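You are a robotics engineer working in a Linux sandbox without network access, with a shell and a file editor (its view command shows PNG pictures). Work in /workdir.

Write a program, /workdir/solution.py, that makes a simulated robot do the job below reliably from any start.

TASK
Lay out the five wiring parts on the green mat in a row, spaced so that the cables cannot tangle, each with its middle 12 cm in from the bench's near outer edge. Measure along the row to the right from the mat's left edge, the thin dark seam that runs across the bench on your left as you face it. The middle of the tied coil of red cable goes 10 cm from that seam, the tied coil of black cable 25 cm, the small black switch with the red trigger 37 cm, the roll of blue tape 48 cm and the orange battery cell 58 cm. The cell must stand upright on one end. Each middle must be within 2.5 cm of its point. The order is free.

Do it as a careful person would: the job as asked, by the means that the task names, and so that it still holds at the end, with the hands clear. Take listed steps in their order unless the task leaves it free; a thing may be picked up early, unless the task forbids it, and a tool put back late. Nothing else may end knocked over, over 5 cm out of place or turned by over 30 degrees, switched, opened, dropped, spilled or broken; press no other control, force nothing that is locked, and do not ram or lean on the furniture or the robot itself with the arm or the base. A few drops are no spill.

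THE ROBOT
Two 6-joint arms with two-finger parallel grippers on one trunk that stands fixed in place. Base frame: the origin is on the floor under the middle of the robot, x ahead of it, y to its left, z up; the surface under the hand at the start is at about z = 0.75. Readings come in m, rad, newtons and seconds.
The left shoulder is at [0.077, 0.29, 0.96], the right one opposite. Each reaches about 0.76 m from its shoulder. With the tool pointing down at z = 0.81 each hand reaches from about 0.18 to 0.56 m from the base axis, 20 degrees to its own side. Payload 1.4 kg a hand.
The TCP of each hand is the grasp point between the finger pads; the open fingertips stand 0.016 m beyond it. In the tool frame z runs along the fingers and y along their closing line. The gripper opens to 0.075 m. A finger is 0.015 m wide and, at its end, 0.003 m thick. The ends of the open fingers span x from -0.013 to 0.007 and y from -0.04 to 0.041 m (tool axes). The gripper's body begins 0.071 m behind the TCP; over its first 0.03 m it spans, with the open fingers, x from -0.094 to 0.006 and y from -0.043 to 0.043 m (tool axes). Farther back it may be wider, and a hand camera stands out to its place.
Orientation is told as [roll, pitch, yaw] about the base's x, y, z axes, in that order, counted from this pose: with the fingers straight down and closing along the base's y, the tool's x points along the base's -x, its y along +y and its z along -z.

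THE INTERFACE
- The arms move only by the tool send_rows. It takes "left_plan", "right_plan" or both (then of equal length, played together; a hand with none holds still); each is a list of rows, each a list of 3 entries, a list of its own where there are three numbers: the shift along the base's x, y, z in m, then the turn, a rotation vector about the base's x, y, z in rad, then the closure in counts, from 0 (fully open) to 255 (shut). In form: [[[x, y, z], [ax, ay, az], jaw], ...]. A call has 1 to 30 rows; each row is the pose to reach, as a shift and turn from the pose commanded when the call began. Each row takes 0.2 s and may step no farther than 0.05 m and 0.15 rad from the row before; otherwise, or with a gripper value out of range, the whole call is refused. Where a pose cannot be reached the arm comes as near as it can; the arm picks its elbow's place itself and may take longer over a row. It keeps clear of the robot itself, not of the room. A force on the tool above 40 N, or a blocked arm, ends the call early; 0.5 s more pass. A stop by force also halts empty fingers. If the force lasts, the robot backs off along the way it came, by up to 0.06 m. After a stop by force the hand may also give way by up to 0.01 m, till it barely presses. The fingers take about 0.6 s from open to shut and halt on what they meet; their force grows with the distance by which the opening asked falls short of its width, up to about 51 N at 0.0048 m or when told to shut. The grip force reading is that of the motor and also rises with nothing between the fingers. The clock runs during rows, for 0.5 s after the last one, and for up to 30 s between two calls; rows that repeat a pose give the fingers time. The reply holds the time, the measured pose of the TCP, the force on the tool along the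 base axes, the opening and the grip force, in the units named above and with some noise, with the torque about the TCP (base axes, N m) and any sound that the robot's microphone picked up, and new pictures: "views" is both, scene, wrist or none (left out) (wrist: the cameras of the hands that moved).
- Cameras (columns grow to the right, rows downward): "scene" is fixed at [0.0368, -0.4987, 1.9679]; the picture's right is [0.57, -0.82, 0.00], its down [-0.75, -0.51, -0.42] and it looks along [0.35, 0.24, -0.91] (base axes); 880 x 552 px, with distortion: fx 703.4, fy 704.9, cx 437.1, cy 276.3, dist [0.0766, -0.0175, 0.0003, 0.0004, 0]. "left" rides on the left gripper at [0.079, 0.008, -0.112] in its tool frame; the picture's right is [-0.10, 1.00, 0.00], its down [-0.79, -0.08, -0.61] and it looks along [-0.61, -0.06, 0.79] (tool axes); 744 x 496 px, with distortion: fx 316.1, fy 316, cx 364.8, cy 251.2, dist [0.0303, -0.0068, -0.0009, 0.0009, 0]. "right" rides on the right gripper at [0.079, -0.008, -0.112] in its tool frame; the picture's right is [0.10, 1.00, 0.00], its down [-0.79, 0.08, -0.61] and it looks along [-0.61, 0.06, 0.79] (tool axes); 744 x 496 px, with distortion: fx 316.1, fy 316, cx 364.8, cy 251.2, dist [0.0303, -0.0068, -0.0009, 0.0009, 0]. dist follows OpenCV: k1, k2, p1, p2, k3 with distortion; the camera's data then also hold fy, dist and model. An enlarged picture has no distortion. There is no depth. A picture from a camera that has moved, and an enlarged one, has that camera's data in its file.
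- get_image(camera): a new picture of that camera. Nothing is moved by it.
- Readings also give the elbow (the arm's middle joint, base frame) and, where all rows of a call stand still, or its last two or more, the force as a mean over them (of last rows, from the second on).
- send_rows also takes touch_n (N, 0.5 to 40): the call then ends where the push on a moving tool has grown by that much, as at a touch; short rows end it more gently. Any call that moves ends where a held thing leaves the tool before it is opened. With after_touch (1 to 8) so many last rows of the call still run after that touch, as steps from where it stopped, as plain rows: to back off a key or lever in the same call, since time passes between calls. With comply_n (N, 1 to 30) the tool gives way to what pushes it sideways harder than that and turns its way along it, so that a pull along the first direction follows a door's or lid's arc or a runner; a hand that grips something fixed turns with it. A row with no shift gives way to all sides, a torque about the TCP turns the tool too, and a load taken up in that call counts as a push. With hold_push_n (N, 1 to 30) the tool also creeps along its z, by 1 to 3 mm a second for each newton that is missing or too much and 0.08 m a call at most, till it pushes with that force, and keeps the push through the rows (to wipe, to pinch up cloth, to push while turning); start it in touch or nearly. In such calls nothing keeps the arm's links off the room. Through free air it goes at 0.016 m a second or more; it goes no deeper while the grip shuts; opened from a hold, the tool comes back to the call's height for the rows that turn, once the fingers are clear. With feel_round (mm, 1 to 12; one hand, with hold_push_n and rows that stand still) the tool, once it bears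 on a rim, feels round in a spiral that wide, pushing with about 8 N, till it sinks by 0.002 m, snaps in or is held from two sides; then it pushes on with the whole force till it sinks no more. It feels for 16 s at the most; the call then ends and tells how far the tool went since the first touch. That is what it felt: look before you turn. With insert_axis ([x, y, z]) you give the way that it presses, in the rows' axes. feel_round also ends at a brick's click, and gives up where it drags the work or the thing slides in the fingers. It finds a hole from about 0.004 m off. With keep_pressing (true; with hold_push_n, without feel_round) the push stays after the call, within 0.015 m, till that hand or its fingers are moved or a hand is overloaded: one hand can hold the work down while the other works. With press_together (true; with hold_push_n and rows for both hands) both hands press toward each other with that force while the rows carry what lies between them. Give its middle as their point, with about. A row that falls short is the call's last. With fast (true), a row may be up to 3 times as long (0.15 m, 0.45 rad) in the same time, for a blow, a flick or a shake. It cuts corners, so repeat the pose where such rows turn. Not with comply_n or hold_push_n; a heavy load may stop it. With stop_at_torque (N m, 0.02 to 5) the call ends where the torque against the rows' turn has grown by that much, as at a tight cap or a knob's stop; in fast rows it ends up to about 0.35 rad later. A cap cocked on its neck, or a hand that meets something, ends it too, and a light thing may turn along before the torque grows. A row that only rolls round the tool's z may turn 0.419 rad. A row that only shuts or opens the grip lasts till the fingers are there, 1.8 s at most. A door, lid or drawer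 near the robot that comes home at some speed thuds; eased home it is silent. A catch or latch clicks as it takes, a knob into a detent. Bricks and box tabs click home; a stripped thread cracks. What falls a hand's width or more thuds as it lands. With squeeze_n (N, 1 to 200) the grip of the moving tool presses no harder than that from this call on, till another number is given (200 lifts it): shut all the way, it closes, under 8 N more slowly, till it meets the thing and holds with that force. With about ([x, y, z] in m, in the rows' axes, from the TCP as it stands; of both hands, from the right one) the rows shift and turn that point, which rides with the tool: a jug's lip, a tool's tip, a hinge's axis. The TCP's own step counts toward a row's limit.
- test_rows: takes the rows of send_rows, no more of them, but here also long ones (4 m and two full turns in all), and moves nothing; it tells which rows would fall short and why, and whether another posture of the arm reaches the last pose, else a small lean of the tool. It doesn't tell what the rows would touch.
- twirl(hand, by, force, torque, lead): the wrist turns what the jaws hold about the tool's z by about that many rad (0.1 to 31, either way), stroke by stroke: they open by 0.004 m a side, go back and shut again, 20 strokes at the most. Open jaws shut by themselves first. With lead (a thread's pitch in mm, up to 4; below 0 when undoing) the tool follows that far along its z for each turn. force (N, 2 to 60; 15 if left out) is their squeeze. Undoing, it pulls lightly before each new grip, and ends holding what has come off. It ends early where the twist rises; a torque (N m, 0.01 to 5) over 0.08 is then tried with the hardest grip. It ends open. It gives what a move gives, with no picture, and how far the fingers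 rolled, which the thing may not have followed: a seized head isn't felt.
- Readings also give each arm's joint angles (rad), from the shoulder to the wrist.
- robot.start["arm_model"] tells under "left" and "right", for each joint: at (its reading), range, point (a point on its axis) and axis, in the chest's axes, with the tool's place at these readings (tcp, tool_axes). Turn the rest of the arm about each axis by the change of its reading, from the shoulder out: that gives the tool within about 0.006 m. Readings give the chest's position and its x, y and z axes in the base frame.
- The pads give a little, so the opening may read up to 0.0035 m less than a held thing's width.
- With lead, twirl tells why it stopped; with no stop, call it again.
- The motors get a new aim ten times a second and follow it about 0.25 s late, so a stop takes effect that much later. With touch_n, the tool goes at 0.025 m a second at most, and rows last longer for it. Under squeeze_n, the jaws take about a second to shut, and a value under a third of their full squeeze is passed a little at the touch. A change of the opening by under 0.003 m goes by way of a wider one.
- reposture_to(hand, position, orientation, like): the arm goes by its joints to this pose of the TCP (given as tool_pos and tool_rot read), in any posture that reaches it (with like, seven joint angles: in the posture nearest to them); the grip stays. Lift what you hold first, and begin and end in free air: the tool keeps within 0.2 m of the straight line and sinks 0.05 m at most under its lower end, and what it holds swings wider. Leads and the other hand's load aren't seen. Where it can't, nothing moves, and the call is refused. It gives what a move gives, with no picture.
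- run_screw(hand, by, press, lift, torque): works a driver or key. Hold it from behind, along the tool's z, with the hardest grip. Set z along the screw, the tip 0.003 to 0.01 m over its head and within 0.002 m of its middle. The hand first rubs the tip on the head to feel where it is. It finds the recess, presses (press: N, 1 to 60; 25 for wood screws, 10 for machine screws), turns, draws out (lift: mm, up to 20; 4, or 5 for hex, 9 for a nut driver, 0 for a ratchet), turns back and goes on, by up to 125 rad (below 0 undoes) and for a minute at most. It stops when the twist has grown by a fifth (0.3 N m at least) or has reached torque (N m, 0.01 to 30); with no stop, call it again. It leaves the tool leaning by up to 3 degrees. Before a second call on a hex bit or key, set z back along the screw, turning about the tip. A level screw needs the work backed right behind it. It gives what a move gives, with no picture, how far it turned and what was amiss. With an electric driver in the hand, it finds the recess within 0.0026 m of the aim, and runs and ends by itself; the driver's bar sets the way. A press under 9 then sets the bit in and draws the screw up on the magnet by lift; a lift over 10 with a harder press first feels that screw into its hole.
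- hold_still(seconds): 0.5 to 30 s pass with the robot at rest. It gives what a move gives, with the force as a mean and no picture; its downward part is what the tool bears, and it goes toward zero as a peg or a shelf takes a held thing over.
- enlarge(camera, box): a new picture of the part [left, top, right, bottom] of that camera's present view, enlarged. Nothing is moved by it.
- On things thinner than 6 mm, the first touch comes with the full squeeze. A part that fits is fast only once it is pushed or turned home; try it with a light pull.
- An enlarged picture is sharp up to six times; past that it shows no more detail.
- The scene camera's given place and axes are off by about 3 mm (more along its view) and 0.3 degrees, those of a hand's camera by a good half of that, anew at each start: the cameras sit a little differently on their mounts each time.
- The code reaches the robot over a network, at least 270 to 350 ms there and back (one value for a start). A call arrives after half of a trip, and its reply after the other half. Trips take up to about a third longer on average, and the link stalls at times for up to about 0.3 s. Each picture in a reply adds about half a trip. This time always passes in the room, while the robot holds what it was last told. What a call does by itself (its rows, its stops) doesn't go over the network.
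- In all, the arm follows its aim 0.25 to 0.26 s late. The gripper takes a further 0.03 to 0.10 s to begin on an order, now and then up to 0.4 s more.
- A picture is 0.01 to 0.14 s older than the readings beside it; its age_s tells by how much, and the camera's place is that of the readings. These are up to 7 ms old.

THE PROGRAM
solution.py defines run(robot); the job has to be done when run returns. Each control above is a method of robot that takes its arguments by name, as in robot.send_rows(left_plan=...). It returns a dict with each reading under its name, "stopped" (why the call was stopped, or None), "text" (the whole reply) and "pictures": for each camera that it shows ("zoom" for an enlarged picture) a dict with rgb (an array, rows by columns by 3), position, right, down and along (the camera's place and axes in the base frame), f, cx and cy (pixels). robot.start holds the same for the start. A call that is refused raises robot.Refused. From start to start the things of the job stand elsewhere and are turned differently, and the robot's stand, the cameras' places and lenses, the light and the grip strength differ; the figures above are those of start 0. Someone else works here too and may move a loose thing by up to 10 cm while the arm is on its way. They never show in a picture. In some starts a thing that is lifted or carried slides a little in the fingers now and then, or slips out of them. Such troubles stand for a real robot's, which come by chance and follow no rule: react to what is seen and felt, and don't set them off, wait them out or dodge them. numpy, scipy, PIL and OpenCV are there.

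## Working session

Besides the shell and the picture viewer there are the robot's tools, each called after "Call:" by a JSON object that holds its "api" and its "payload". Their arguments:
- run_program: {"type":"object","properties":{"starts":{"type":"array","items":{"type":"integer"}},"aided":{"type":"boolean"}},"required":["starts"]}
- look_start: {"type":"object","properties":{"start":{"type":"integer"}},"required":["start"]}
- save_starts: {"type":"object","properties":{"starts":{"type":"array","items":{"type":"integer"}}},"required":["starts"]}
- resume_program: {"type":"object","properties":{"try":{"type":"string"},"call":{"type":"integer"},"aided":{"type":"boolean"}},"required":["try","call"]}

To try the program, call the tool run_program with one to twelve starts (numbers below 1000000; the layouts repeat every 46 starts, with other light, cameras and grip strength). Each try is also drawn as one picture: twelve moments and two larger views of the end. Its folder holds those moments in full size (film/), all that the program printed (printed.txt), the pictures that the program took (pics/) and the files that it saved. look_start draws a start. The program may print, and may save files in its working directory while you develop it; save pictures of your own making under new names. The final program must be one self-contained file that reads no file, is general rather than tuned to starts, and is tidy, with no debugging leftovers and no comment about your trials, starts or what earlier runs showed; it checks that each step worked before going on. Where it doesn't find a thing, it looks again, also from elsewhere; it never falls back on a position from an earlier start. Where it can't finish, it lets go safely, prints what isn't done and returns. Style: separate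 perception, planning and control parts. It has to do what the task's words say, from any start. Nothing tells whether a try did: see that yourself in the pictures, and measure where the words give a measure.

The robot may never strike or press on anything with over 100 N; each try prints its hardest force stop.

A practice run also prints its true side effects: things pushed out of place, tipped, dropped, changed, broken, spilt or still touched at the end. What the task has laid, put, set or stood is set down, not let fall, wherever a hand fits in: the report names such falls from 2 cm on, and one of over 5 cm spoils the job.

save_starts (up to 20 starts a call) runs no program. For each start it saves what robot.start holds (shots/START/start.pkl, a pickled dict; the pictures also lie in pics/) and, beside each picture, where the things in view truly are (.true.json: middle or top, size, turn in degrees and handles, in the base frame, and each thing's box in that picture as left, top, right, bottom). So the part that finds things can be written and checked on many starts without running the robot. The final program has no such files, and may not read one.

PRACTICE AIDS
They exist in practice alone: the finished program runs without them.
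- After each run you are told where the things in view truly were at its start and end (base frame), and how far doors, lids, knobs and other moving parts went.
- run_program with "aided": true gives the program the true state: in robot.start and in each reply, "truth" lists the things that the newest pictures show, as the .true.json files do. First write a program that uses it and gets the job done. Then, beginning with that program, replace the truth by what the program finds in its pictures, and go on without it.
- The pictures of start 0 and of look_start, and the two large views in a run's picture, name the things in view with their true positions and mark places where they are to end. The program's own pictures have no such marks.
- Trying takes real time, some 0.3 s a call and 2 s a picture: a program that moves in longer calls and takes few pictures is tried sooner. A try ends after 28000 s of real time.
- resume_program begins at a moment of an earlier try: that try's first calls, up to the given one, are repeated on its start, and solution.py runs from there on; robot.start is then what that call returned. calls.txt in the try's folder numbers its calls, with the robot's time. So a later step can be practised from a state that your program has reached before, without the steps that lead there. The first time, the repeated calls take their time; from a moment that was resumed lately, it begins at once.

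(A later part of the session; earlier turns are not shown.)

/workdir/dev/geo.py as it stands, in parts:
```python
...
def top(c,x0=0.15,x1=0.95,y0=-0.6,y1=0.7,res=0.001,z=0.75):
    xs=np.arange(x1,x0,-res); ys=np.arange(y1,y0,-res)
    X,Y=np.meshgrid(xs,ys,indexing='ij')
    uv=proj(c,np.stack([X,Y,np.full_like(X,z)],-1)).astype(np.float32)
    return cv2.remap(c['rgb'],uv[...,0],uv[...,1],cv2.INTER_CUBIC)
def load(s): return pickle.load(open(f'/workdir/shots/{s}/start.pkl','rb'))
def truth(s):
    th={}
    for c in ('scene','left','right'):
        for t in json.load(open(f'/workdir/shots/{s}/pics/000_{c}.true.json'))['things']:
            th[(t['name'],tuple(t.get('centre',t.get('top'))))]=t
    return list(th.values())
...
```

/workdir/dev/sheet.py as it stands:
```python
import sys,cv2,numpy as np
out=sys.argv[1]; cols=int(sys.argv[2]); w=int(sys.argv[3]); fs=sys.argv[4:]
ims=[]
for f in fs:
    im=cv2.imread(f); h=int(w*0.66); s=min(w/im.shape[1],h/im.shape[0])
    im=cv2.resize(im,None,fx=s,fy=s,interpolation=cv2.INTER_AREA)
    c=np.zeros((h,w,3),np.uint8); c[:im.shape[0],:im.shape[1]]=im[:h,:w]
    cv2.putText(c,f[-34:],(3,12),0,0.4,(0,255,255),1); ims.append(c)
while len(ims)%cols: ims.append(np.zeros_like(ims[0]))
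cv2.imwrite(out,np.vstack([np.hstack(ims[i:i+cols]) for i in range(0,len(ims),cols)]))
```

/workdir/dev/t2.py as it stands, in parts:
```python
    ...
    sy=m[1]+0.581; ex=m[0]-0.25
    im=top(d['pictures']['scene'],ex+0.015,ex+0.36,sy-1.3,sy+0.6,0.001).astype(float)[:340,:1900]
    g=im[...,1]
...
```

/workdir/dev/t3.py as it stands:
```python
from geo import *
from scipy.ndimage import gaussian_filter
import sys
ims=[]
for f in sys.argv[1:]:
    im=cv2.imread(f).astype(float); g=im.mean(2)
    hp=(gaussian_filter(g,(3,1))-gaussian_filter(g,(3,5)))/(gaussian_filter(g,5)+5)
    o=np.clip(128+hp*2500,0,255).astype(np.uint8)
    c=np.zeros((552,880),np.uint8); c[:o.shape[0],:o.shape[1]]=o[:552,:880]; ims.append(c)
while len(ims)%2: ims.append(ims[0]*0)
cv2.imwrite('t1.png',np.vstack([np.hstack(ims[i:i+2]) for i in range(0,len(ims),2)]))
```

View /workdir/dev/s1.png

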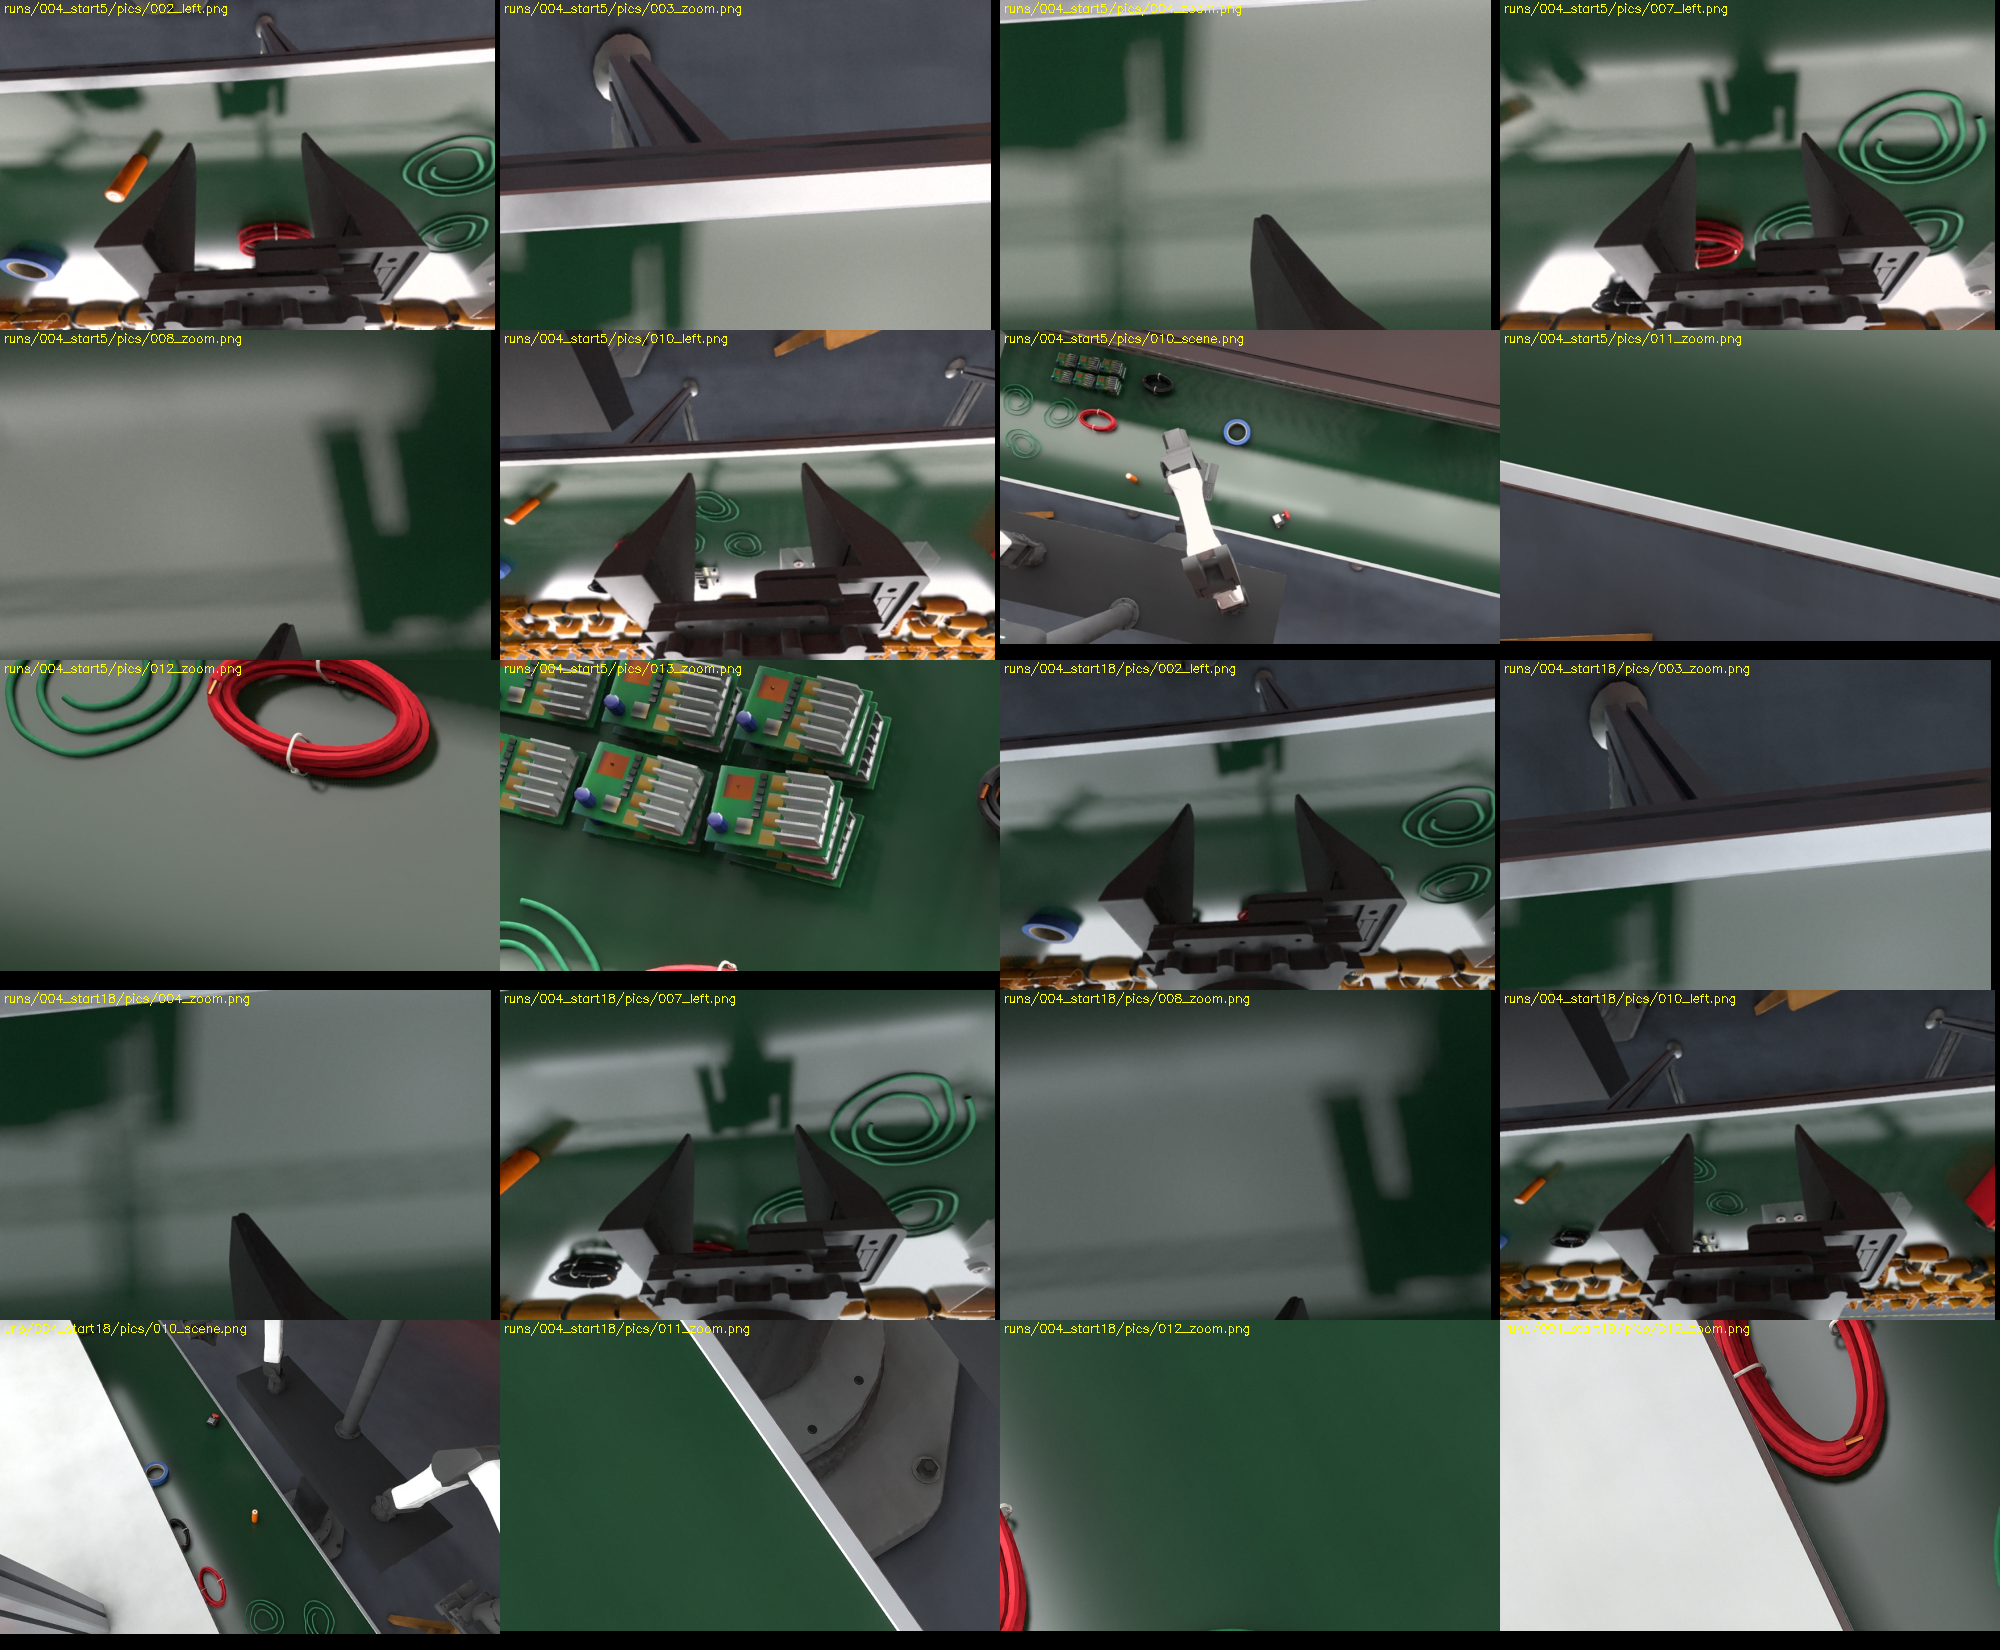

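View /workdir/runs/004_start5/film.png

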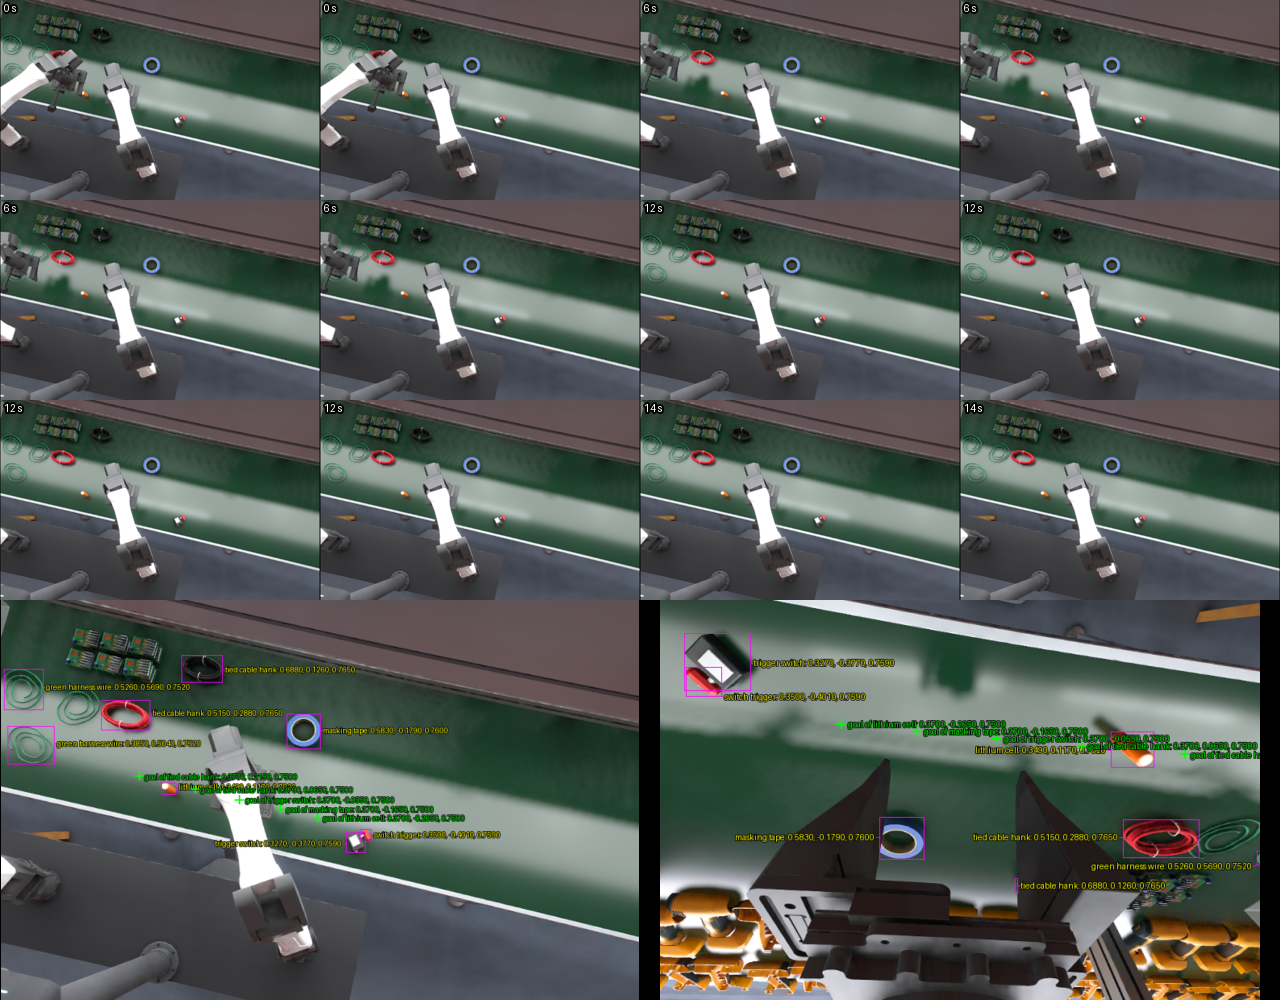

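```bash
cd /workdir/dev; P=../runs/004_start5/pics; Q=../runs/004_start18/pics; python3 t3.py $P/003_zoom.png $P/004_zoom.png $P/008_zoom.png $P/011_zoom.png $P/012_zoom.png $Q/012_zoom.png; python3 -c "
import cv2;i=cv2.imread('t1.png');cv2.imwrite('t1.png',cv2.resize(i,None,fx=.7,fy=.7,interpolation=cv2.INTER_AREA))"
cat > t4.py <<'E'
from geo import *
ims=[]
for s in range(20):
    d=load(s); m=[t for t in truth(s) if 'mat' in t['name']][0]['top']
    sy=m[1]+0.581; ex=m[0]-0.25
    im=top(d['pictures']['scene'],ex-0.05,ex+0.65,sy-0.25,sy+0.55,0.002)[:350,:400]
    im=(255*(im/255.)**0.7).astype(np.uint8).copy()
    for (dx,dy) in((0.261,0.1),(0.135,0.189),(0.276,0.254)):
        cv2.drawMarker(im,(int((0.55-dy)/0.002),int((0.65-dx)/0.002)),(255,0,255),markerSize=8)
    cv2.line(im,(275,0),(275,350),(255,255,0)); cv2.putText(im,str(s),(3,15),0,0.6,(255,255,0),2)
    ims.append(im)
cv2.imwrite('t2.png',np.vstack([np.hstack(ims[i:i+5]) for i in range(0,20,5)])[...,::-1])
E
python3 t4.py
```

```text
(no output)
```

View /workdir/dev/t1.png

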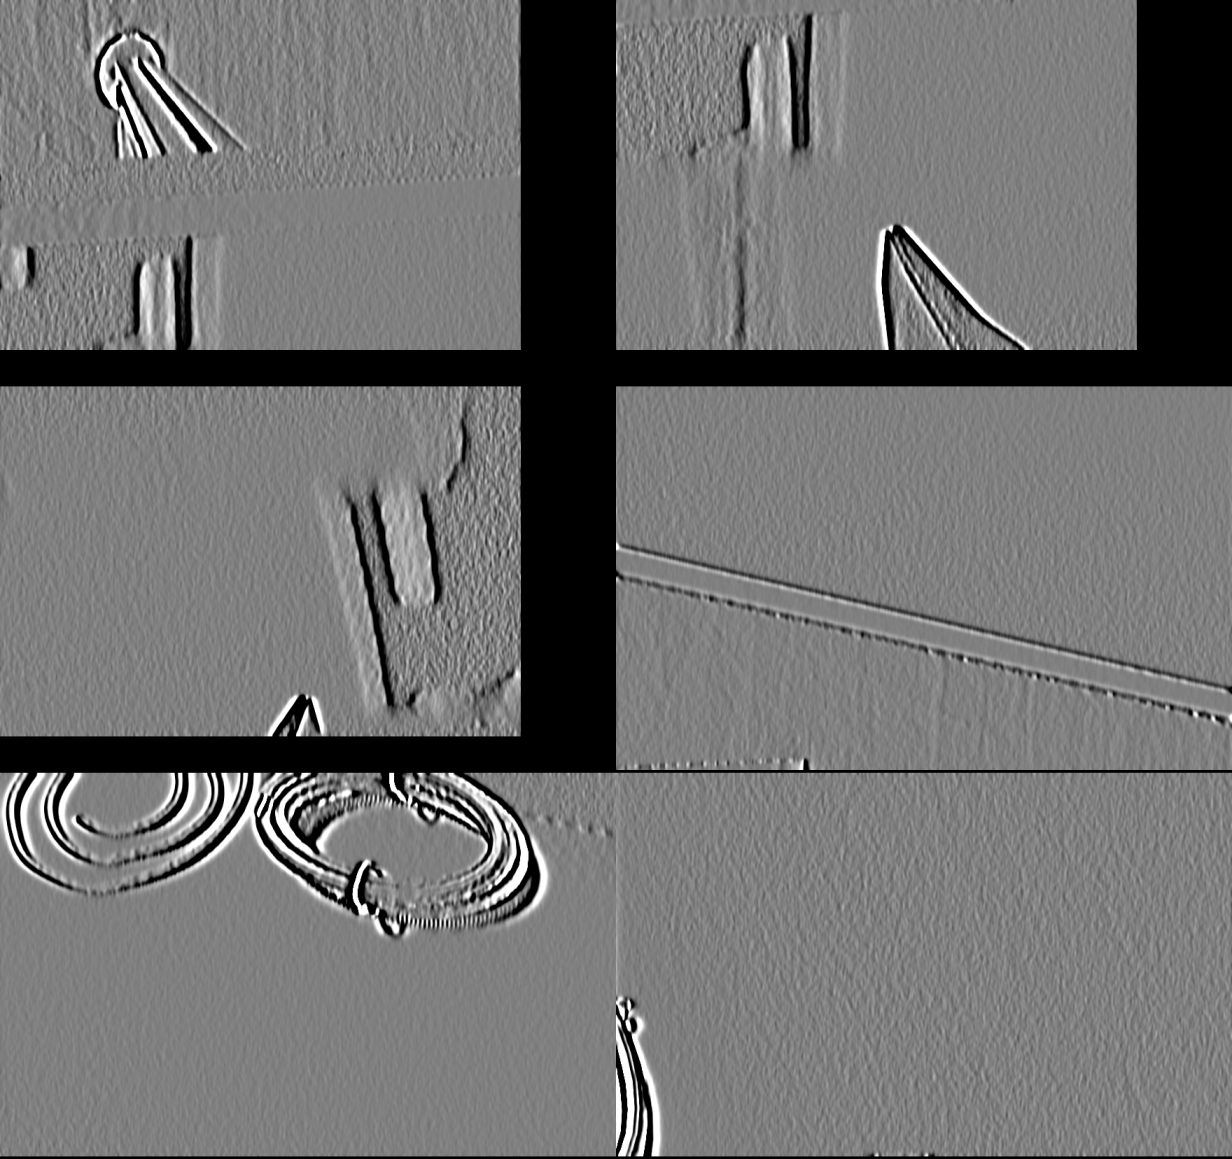

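View /workdir/dev/t2.png

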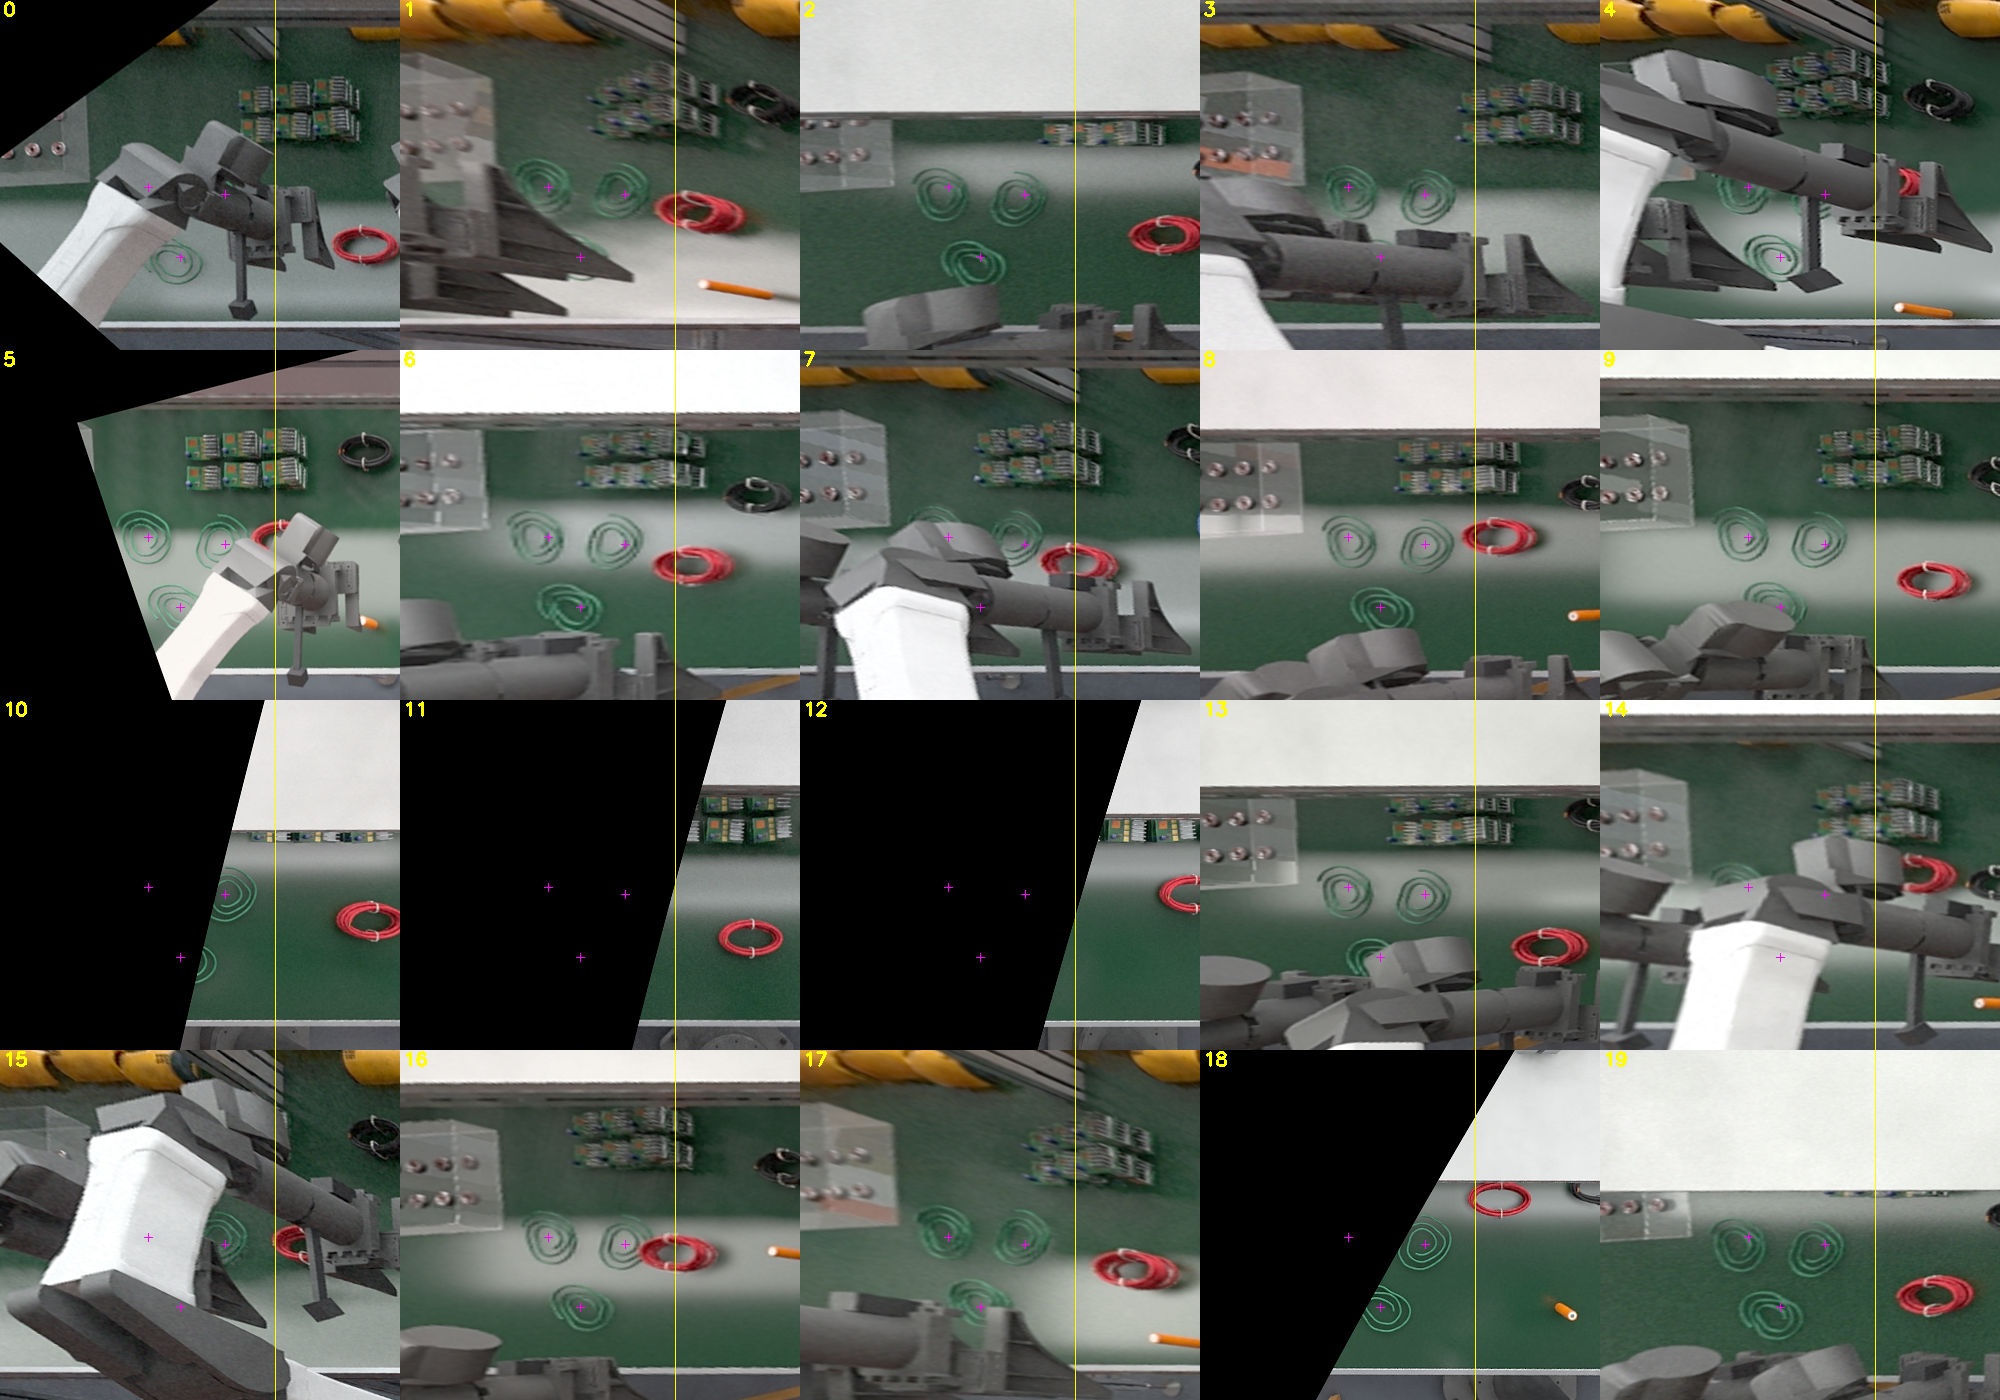

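```bash
cd /workdir
cat > dev/kin.py <<'E'
import numpy as np
from scipy.spatial.transform import Rotation
DOWN = np.diag([-1.0, 1.0, -1.0])
def unit(v):
    v=np.asarray(v,float); return v/np.linalg.norm(v,axis=-1,keepdims=True)
def signed(a,b,ax):
    return np.arctan2(np.sum(np.cross(a,b)*ax,-1),np.sum(a*b,-1))
class Kin:
    def __init__(s,m,chest):
        s.at=np.array(m['at']); s.rng=np.array(m['range']); s.pt=np.array(m['point'])+chest; s.ax=np.array(m['axis'])
        s.tcp=np.array(m['tcp'])+chest; s.R=np.array(m['tool_axes']).T
        p,a=s.pt,s.ax
        t=np.linalg.lstsq(np.stack([a[5],-a[6]],1),p[6]-p[5],rcond=None)[0]
        s.W=p[5]+t[0]*a[5]
        s.off=s.R.T@(s.tcp-s.W)
        s.rad0=unit((p[1]-p[0])*[1,1,0]); s.rad0=unit((p[4]-p[0])*[1,1,0])
        s.r0=(p[1]-p[0])@s.rad0
        s.L=[np.linalg.norm(p[3]-p[1]),np.linalg.norm(p[4]-p[3]),np.linalg.norm(s.W-p[4])]
        s.ref=s.angles(s.tcp[None],s.R[None])[0][0]
        n=np.cross([0,0,1],s.rad0)
        l3=unit(s.W-p[4])
        s.sign=np.sign([a[0][2],a[1]@n,a[3]@n,a[4]@n,a[5]@np.cross(n,l3),a[6]@s.R[:,2]])
    def angles(s,P,R):
        W=P-R@s.off
        rad=unit((W-s.pt[0])*[1,1,0]); n=np.cross([0,0,1.],rad); z=R[:,:,2]
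        l3=unit(z-n*np.sum(z*n,-1,keepdims=True))
        S=s.pt[0]*[1,1,0]+[0,0,s.pt[1][2]]+rad*s.r0
        V=W-s.L[2]*l3; d=V-S; D=np.linalg.norm(d,axis=-1)
        L1,L2=s.L[:2]
        b=np.arccos(np.clip((L1**2+D**2-L2**2)/(2*L1*D),-1,1))[:,None]
        u=d/D[:,None]; l1=u*np.cos(b)-np.cross(n,u)*np.sin(b)
        E=S+L1*l1; l2=unit(V-E); a6=np.cross(n,l3)
        q=np.stack([np.arctan2(rad[:,1],rad[:,0]),signed(np.array([0,0,1.]),l1,n),signed(l1,l2,n),signed(l2,l3,n),signed(l3,z,a6),signed(-a6,-R[:,:,0],z)],1)
        return q,D,np.stack([S,E,V,W],1)
    def ik(s,P,R):
        q,D,J=s.angles(P,R); idx=[0,1,3,4,5,6]
        q=s.at[idx]+s.sign*((q-s.ref+np.pi)%(2*np.pi)-np.pi)
        m=np.minimum(q-s.rng[idx,0],s.rng[idx,1]-q)
        return q,m,s.L[0]+s.L[1]-D,J
    def fk(s,q):
        R=np.eye(3); t=np.zeros(3)
        for i in range(7):
            if i==2: continue
            Ri=Rotation.from_rotvec(s.ax[i]*(q[i]-s.at[i])).as_matrix()
            t=t+R@(s.pt[i]-Ri@s.pt[i]); R=R@Ri
        return R@s.tcp+t,R@s.R
def tool(az,tilt,roll):
    return Rotation.from_euler('z',az).as_matrix()@Rotation.from_euler('y',-tilt).as_matrix()@Rotation.from_euler('z',roll).as_matrix()@DOWN
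E
cd dev; cat > t5.py <<'E'
from geo import *; from kin import *
d=load(0); np.set_printoptions(precision=3,suppress=True)
for h in('left','right'):
    k=Kin(d['arm_model'][h],np.array([0,0,.96])); print(k.off,k.L,k.r0,k.sign,k.ref)
    rs=np.random.RandomState(0)
    for i in range(3):
        q=k.at+rs.randn(7)*.3; p,R=k.fk(q); print(q[[0,1,3,4,5,6]],k.ik(p[None],R[None])[0])
k=Kin(d['arm_model']['left'],np.array([0,0,.96]))
for roll in (0,45,90):
  for t in (0,10,20,30,40,45,50,55,60,70):
    R=tool(0,np.radians(t),np.radians(roll)); xs=np.arange(0.1,0.9,0.002)
    P=np.stack([xs,0*xs+.3,0*xs+.765],1); q,m,sl,J=k.ik(P,np.tile(R,(len(xs),1,1)))
    ok=(m.min(1)>0.02)&(sl>0)
    print(roll,t,xs[ok].min().round(3),xs[ok].max().round(3),q[ok][-1],sl[ok][-1].round(4),'cam z',(R@[0.079,0.008,-0.112])[2].round(3))
E
python3 t5.py
```

```text
[ 0.044 -0.     0.166] [np.float64(0.26394279683295), np.float64(0.2522858894191271), np.float64(0.07398132796685321)] 0.020032470988784926 [-1.  1.  1.  1. -1. -1.] [-0.529  0.261  1.167  1.73  -0.007 -0.524]
[1.058 0.381 2.079 2.049 1.285 0.809] [[1.058 0.381 2.079 2.049 1.285 0.809]]
[0.484 0.23  1.45  1.925 1.806 0.561] [[0.484 0.23  1.45  1.925 1.806 0.561]]
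[ 0.662  0.361  1.346  1.583  1.322 -0.242] [[ 0.662  0.361  1.345  1.583  1.322 -0.242]]
[ 0.044 -0.     0.166] [np.float64(0.2640017613577606), np.float64(0.2522387162986681), np.float64(0.07406244118074644)] 0.020041128605158665 [1. 1. 1. 1. 1. 1.] [0.485 0.17  1.433 1.535 0.006 0.484]
[1.014 0.29  2.346 1.855 1.284 0.769] [[1.014 0.29  2.345 1.855 1.284 0.769]]
[0.44  0.139 1.716 1.731 1.805 0.52 ] [[0.44  0.139 1.716 1.731 1.805 0.52 ]]
[ 0.618  0.27   1.612  1.388  1.321 -0.282] [[ 0.618  0.27   1.612  1.388  1.321 -0.282]]
0 0 0.114 0.55 [-0.     1.451  0.307  1.384  1.571 -0.   ] 0.0003 cam z 0.112
0 10 0.154 0.592 [-0.     1.441  0.31   1.216  1.571 -0.   ] 0.0003 cam z 0.097
0 20 0.2 0.634 [-0.     1.419  0.369  1.004  1.571 -0.   ] 0.0011 cam z 0.078
0 30 0.246 0.676 [-0.     1.438  0.372  0.807  1.571 -0.   ] 0.0011 cam z 0.057
0 40 0.29 0.716 [ 0.     1.485  0.347  0.611  1.571 -0.   ] 0.0007 cam z 0.035
0 45 0.31 0.734 [ 0.     1.497  0.367  0.492  1.571 -0.   ] 0.001 cam z 0.023
0 50 0.326 0.752 [ 0.     1.576  0.258  0.435  1.571 -0.   ] 0.0 cam z 0.011
0 55 0.34 0.766 [ 0.     1.539  0.389  0.253  1.571 -0.   ] 0.0014 cam z -0.0
0 60 0.372 0.78 [ 0.     1.58   0.368  0.146  1.571 -0.   ] 0.0011 cam z -0.012
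0 70 0.47 0.802 [ 0.     1.697  0.267 -0.044  1.571 -0.   ] 0.0 cam z -0.036
45 0 0.122 0.562 [-0.058  1.449  0.31   1.382  1.571  0.727] 0.0003 cam z 0.112
45 10 0.164 0.604 [-0.057  1.443  0.315  1.209  1.561  0.729] 0.0004 cam z 0.1
45 20 0.21 0.646 [-0.056  1.439  0.345  1.009  1.552  0.733] 0.0007 cam z 0.084
45 30 0.256 0.686 [-0.054  1.433  0.409  0.777  1.543  0.738] 0.0018 cam z 0.066
45 40 0.298 0.724 [-0.053  1.468  0.416  0.561  1.536  0.744] 0.002 cam z 0.046
45 45 0.316 0.742 [-0.053  1.506  0.385  0.466  1.533  0.748] 0.0014 cam z 0.036
45 50 0.33 0.758 [-0.053  1.535  0.38   0.354  1.53   0.751] 0.0013 cam z 0.025
45 55 0.132 0.772 [-0.052  1.559  0.391  0.232  1.528  0.755] 0.0015 cam z 0.014
45 60 0.142 0.784 [-0.052  1.584  0.406  0.106  1.525  0.759] 0.0018 cam z 0.003
45 70 0.174 0.802 [-0.052  1.653  0.406 -0.139  1.522  0.767] 0.0018 cam z -0.02
90 0 0.148 0.592 [-0.082  1.439  0.331  1.372  1.571  1.488] 0.0005 cam z 0.112
90 10 0.192 0.634 [-0.08   1.444  0.335  1.189  1.557  1.491] 0.0006 cam z 0.109
90 20 0.238 0.674 [-0.079  1.43   0.407  0.957  1.544  1.497] 0.0018 cam z 0.103
90 30 0.282 0.714 [-0.077  1.501  0.332  0.787  1.532  1.504] 0.0005 cam z 0.093
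90 40 0.1 0.748 [-0.075  1.534  0.36   0.551  1.522  1.513] 0.0009 cam z 0.081
90 45 0.112 0.762 [-0.075  1.536  0.412  0.41   1.518  1.518] 0.0019 cam z 0.074
90 50 0.122 0.776 [-0.074  1.586  0.37   0.314  1.514  1.523] 0.0011 cam z 0.066
90 55 0.13 0.788 [-0.074  1.65   0.306  0.227  1.51   1.528] 0.0003 cam z 0.058
90 60 0.138 0.796 [-0.074  1.649  0.38   0.067  1.507  1.534] 0.0013 cam z 0.049
90 70 0.15 0.806 [-0.074  1.708  0.412 -0.2    1.501  1.545] 0.0019 cam z 0.031
```

```bash
cd /workdir; cat > dev/mot.py <<'E'
import pickle
def pose(r,h):
    return np.array(r[h+'_tool_pos']),Rotation.from_euler('xyz',r[h+'_tool_rot']).as_matrix()@DOWN
class Bot:
    def __init__(s,robot):
        s.robot=robot; s.r=robot.start; s.jaw={'left':0,'right':0}; s.log=[robot.start]
        s.kin={h:Kin(robot.start['arm_model'][h],np.array(robot.start['chest position'])) for h in s.jaw}
    def go(s,h,P,R=None,jaw=None,views='none',step=0.04,hold=1,**kw):
        p0,R0=pose(s.r,h); P=np.asarray(P,float); R=R0 if R is None else R
        if jaw is not None: s.jaw[h]=jaw
        d=P-p0; w=Rotation.from_matrix(R@R0.T).as_rotvec()
        n=int(max(np.ceil(np.linalg.norm(d)/step),np.ceil(np.linalg.norm(w)/0.12),1))
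        rows=[[list(d*(i+1)/n),list(w*(i+1)/n),s.jaw[h]] for i in range(n)]
        rows+=[rows[-1]]*hold
        s.r=s.robot.send_rows(**{h+'_plan':rows[:30]},views=views,**kw); s.log.append(s.r)
        p1,R1=pose(s.r,h)
        print(h,'to',P.round(3),'err mm',((p1-P)*1000).round(1),'deg',np.degrees(Rotation.from_matrix(R1@R.T).as_rotvec()).round(1),'F',s.r[h+'_contact_force'],'w',s.r[h+'_grip_width'],s.r[h+'_grasp_force'],s.r['stopped'])
        return s.r
    def ok(s,h,P,R):
        q,m,sl,J=s.kin[h].ik(np.array(P)[None],R[None]); return m.min()>0.05 and sl[0]>0.006
    def save(s): pickle.dump(s.log,open('log.pkl','wb'))
E
cat > dev/e1.py <<'E'
def run(robot):
    b=Bot(robot); s=robot.start
    m=[t for t in s['truth'] if 'mat' in t['name']][0]['top']; ex=m[0]-0.25
    rs=np.random.RandomState(1)
    park={'left':([0.2,0.45,1.0],tool(0.3,0,0)),'right':([0.2,-0.45,1.0],tool(-0.3,0,0))}
    b.go('right',*park['right']); b.go('left',*park['left'],views='both')
    for h,sg in(('left',1),('right',-1)):
        n=0
        while n<14:
            P=np.array([rs.uniform(ex-0.02,ex+0.25),sg*rs.uniform(-0.05,0.3),rs.uniform(0.88,1.03)])
            az=np.arctan2(P[1]-0.3*sg,P[0]-0.06)
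            R=tool(az*rs.uniform(0,1),rs.uniform(-0.2,0.5),rs.uniform(-0.6,0.6))
            if not b.ok(h,P,R): continue
            b.go(h,P,R,views='wrist'); n+=1
        b.go(h,*park[h])
    b.save()
E
cat dev/kin.py dev/mot.py dev/e1.py > solution.py
```

```text
(no output)
```

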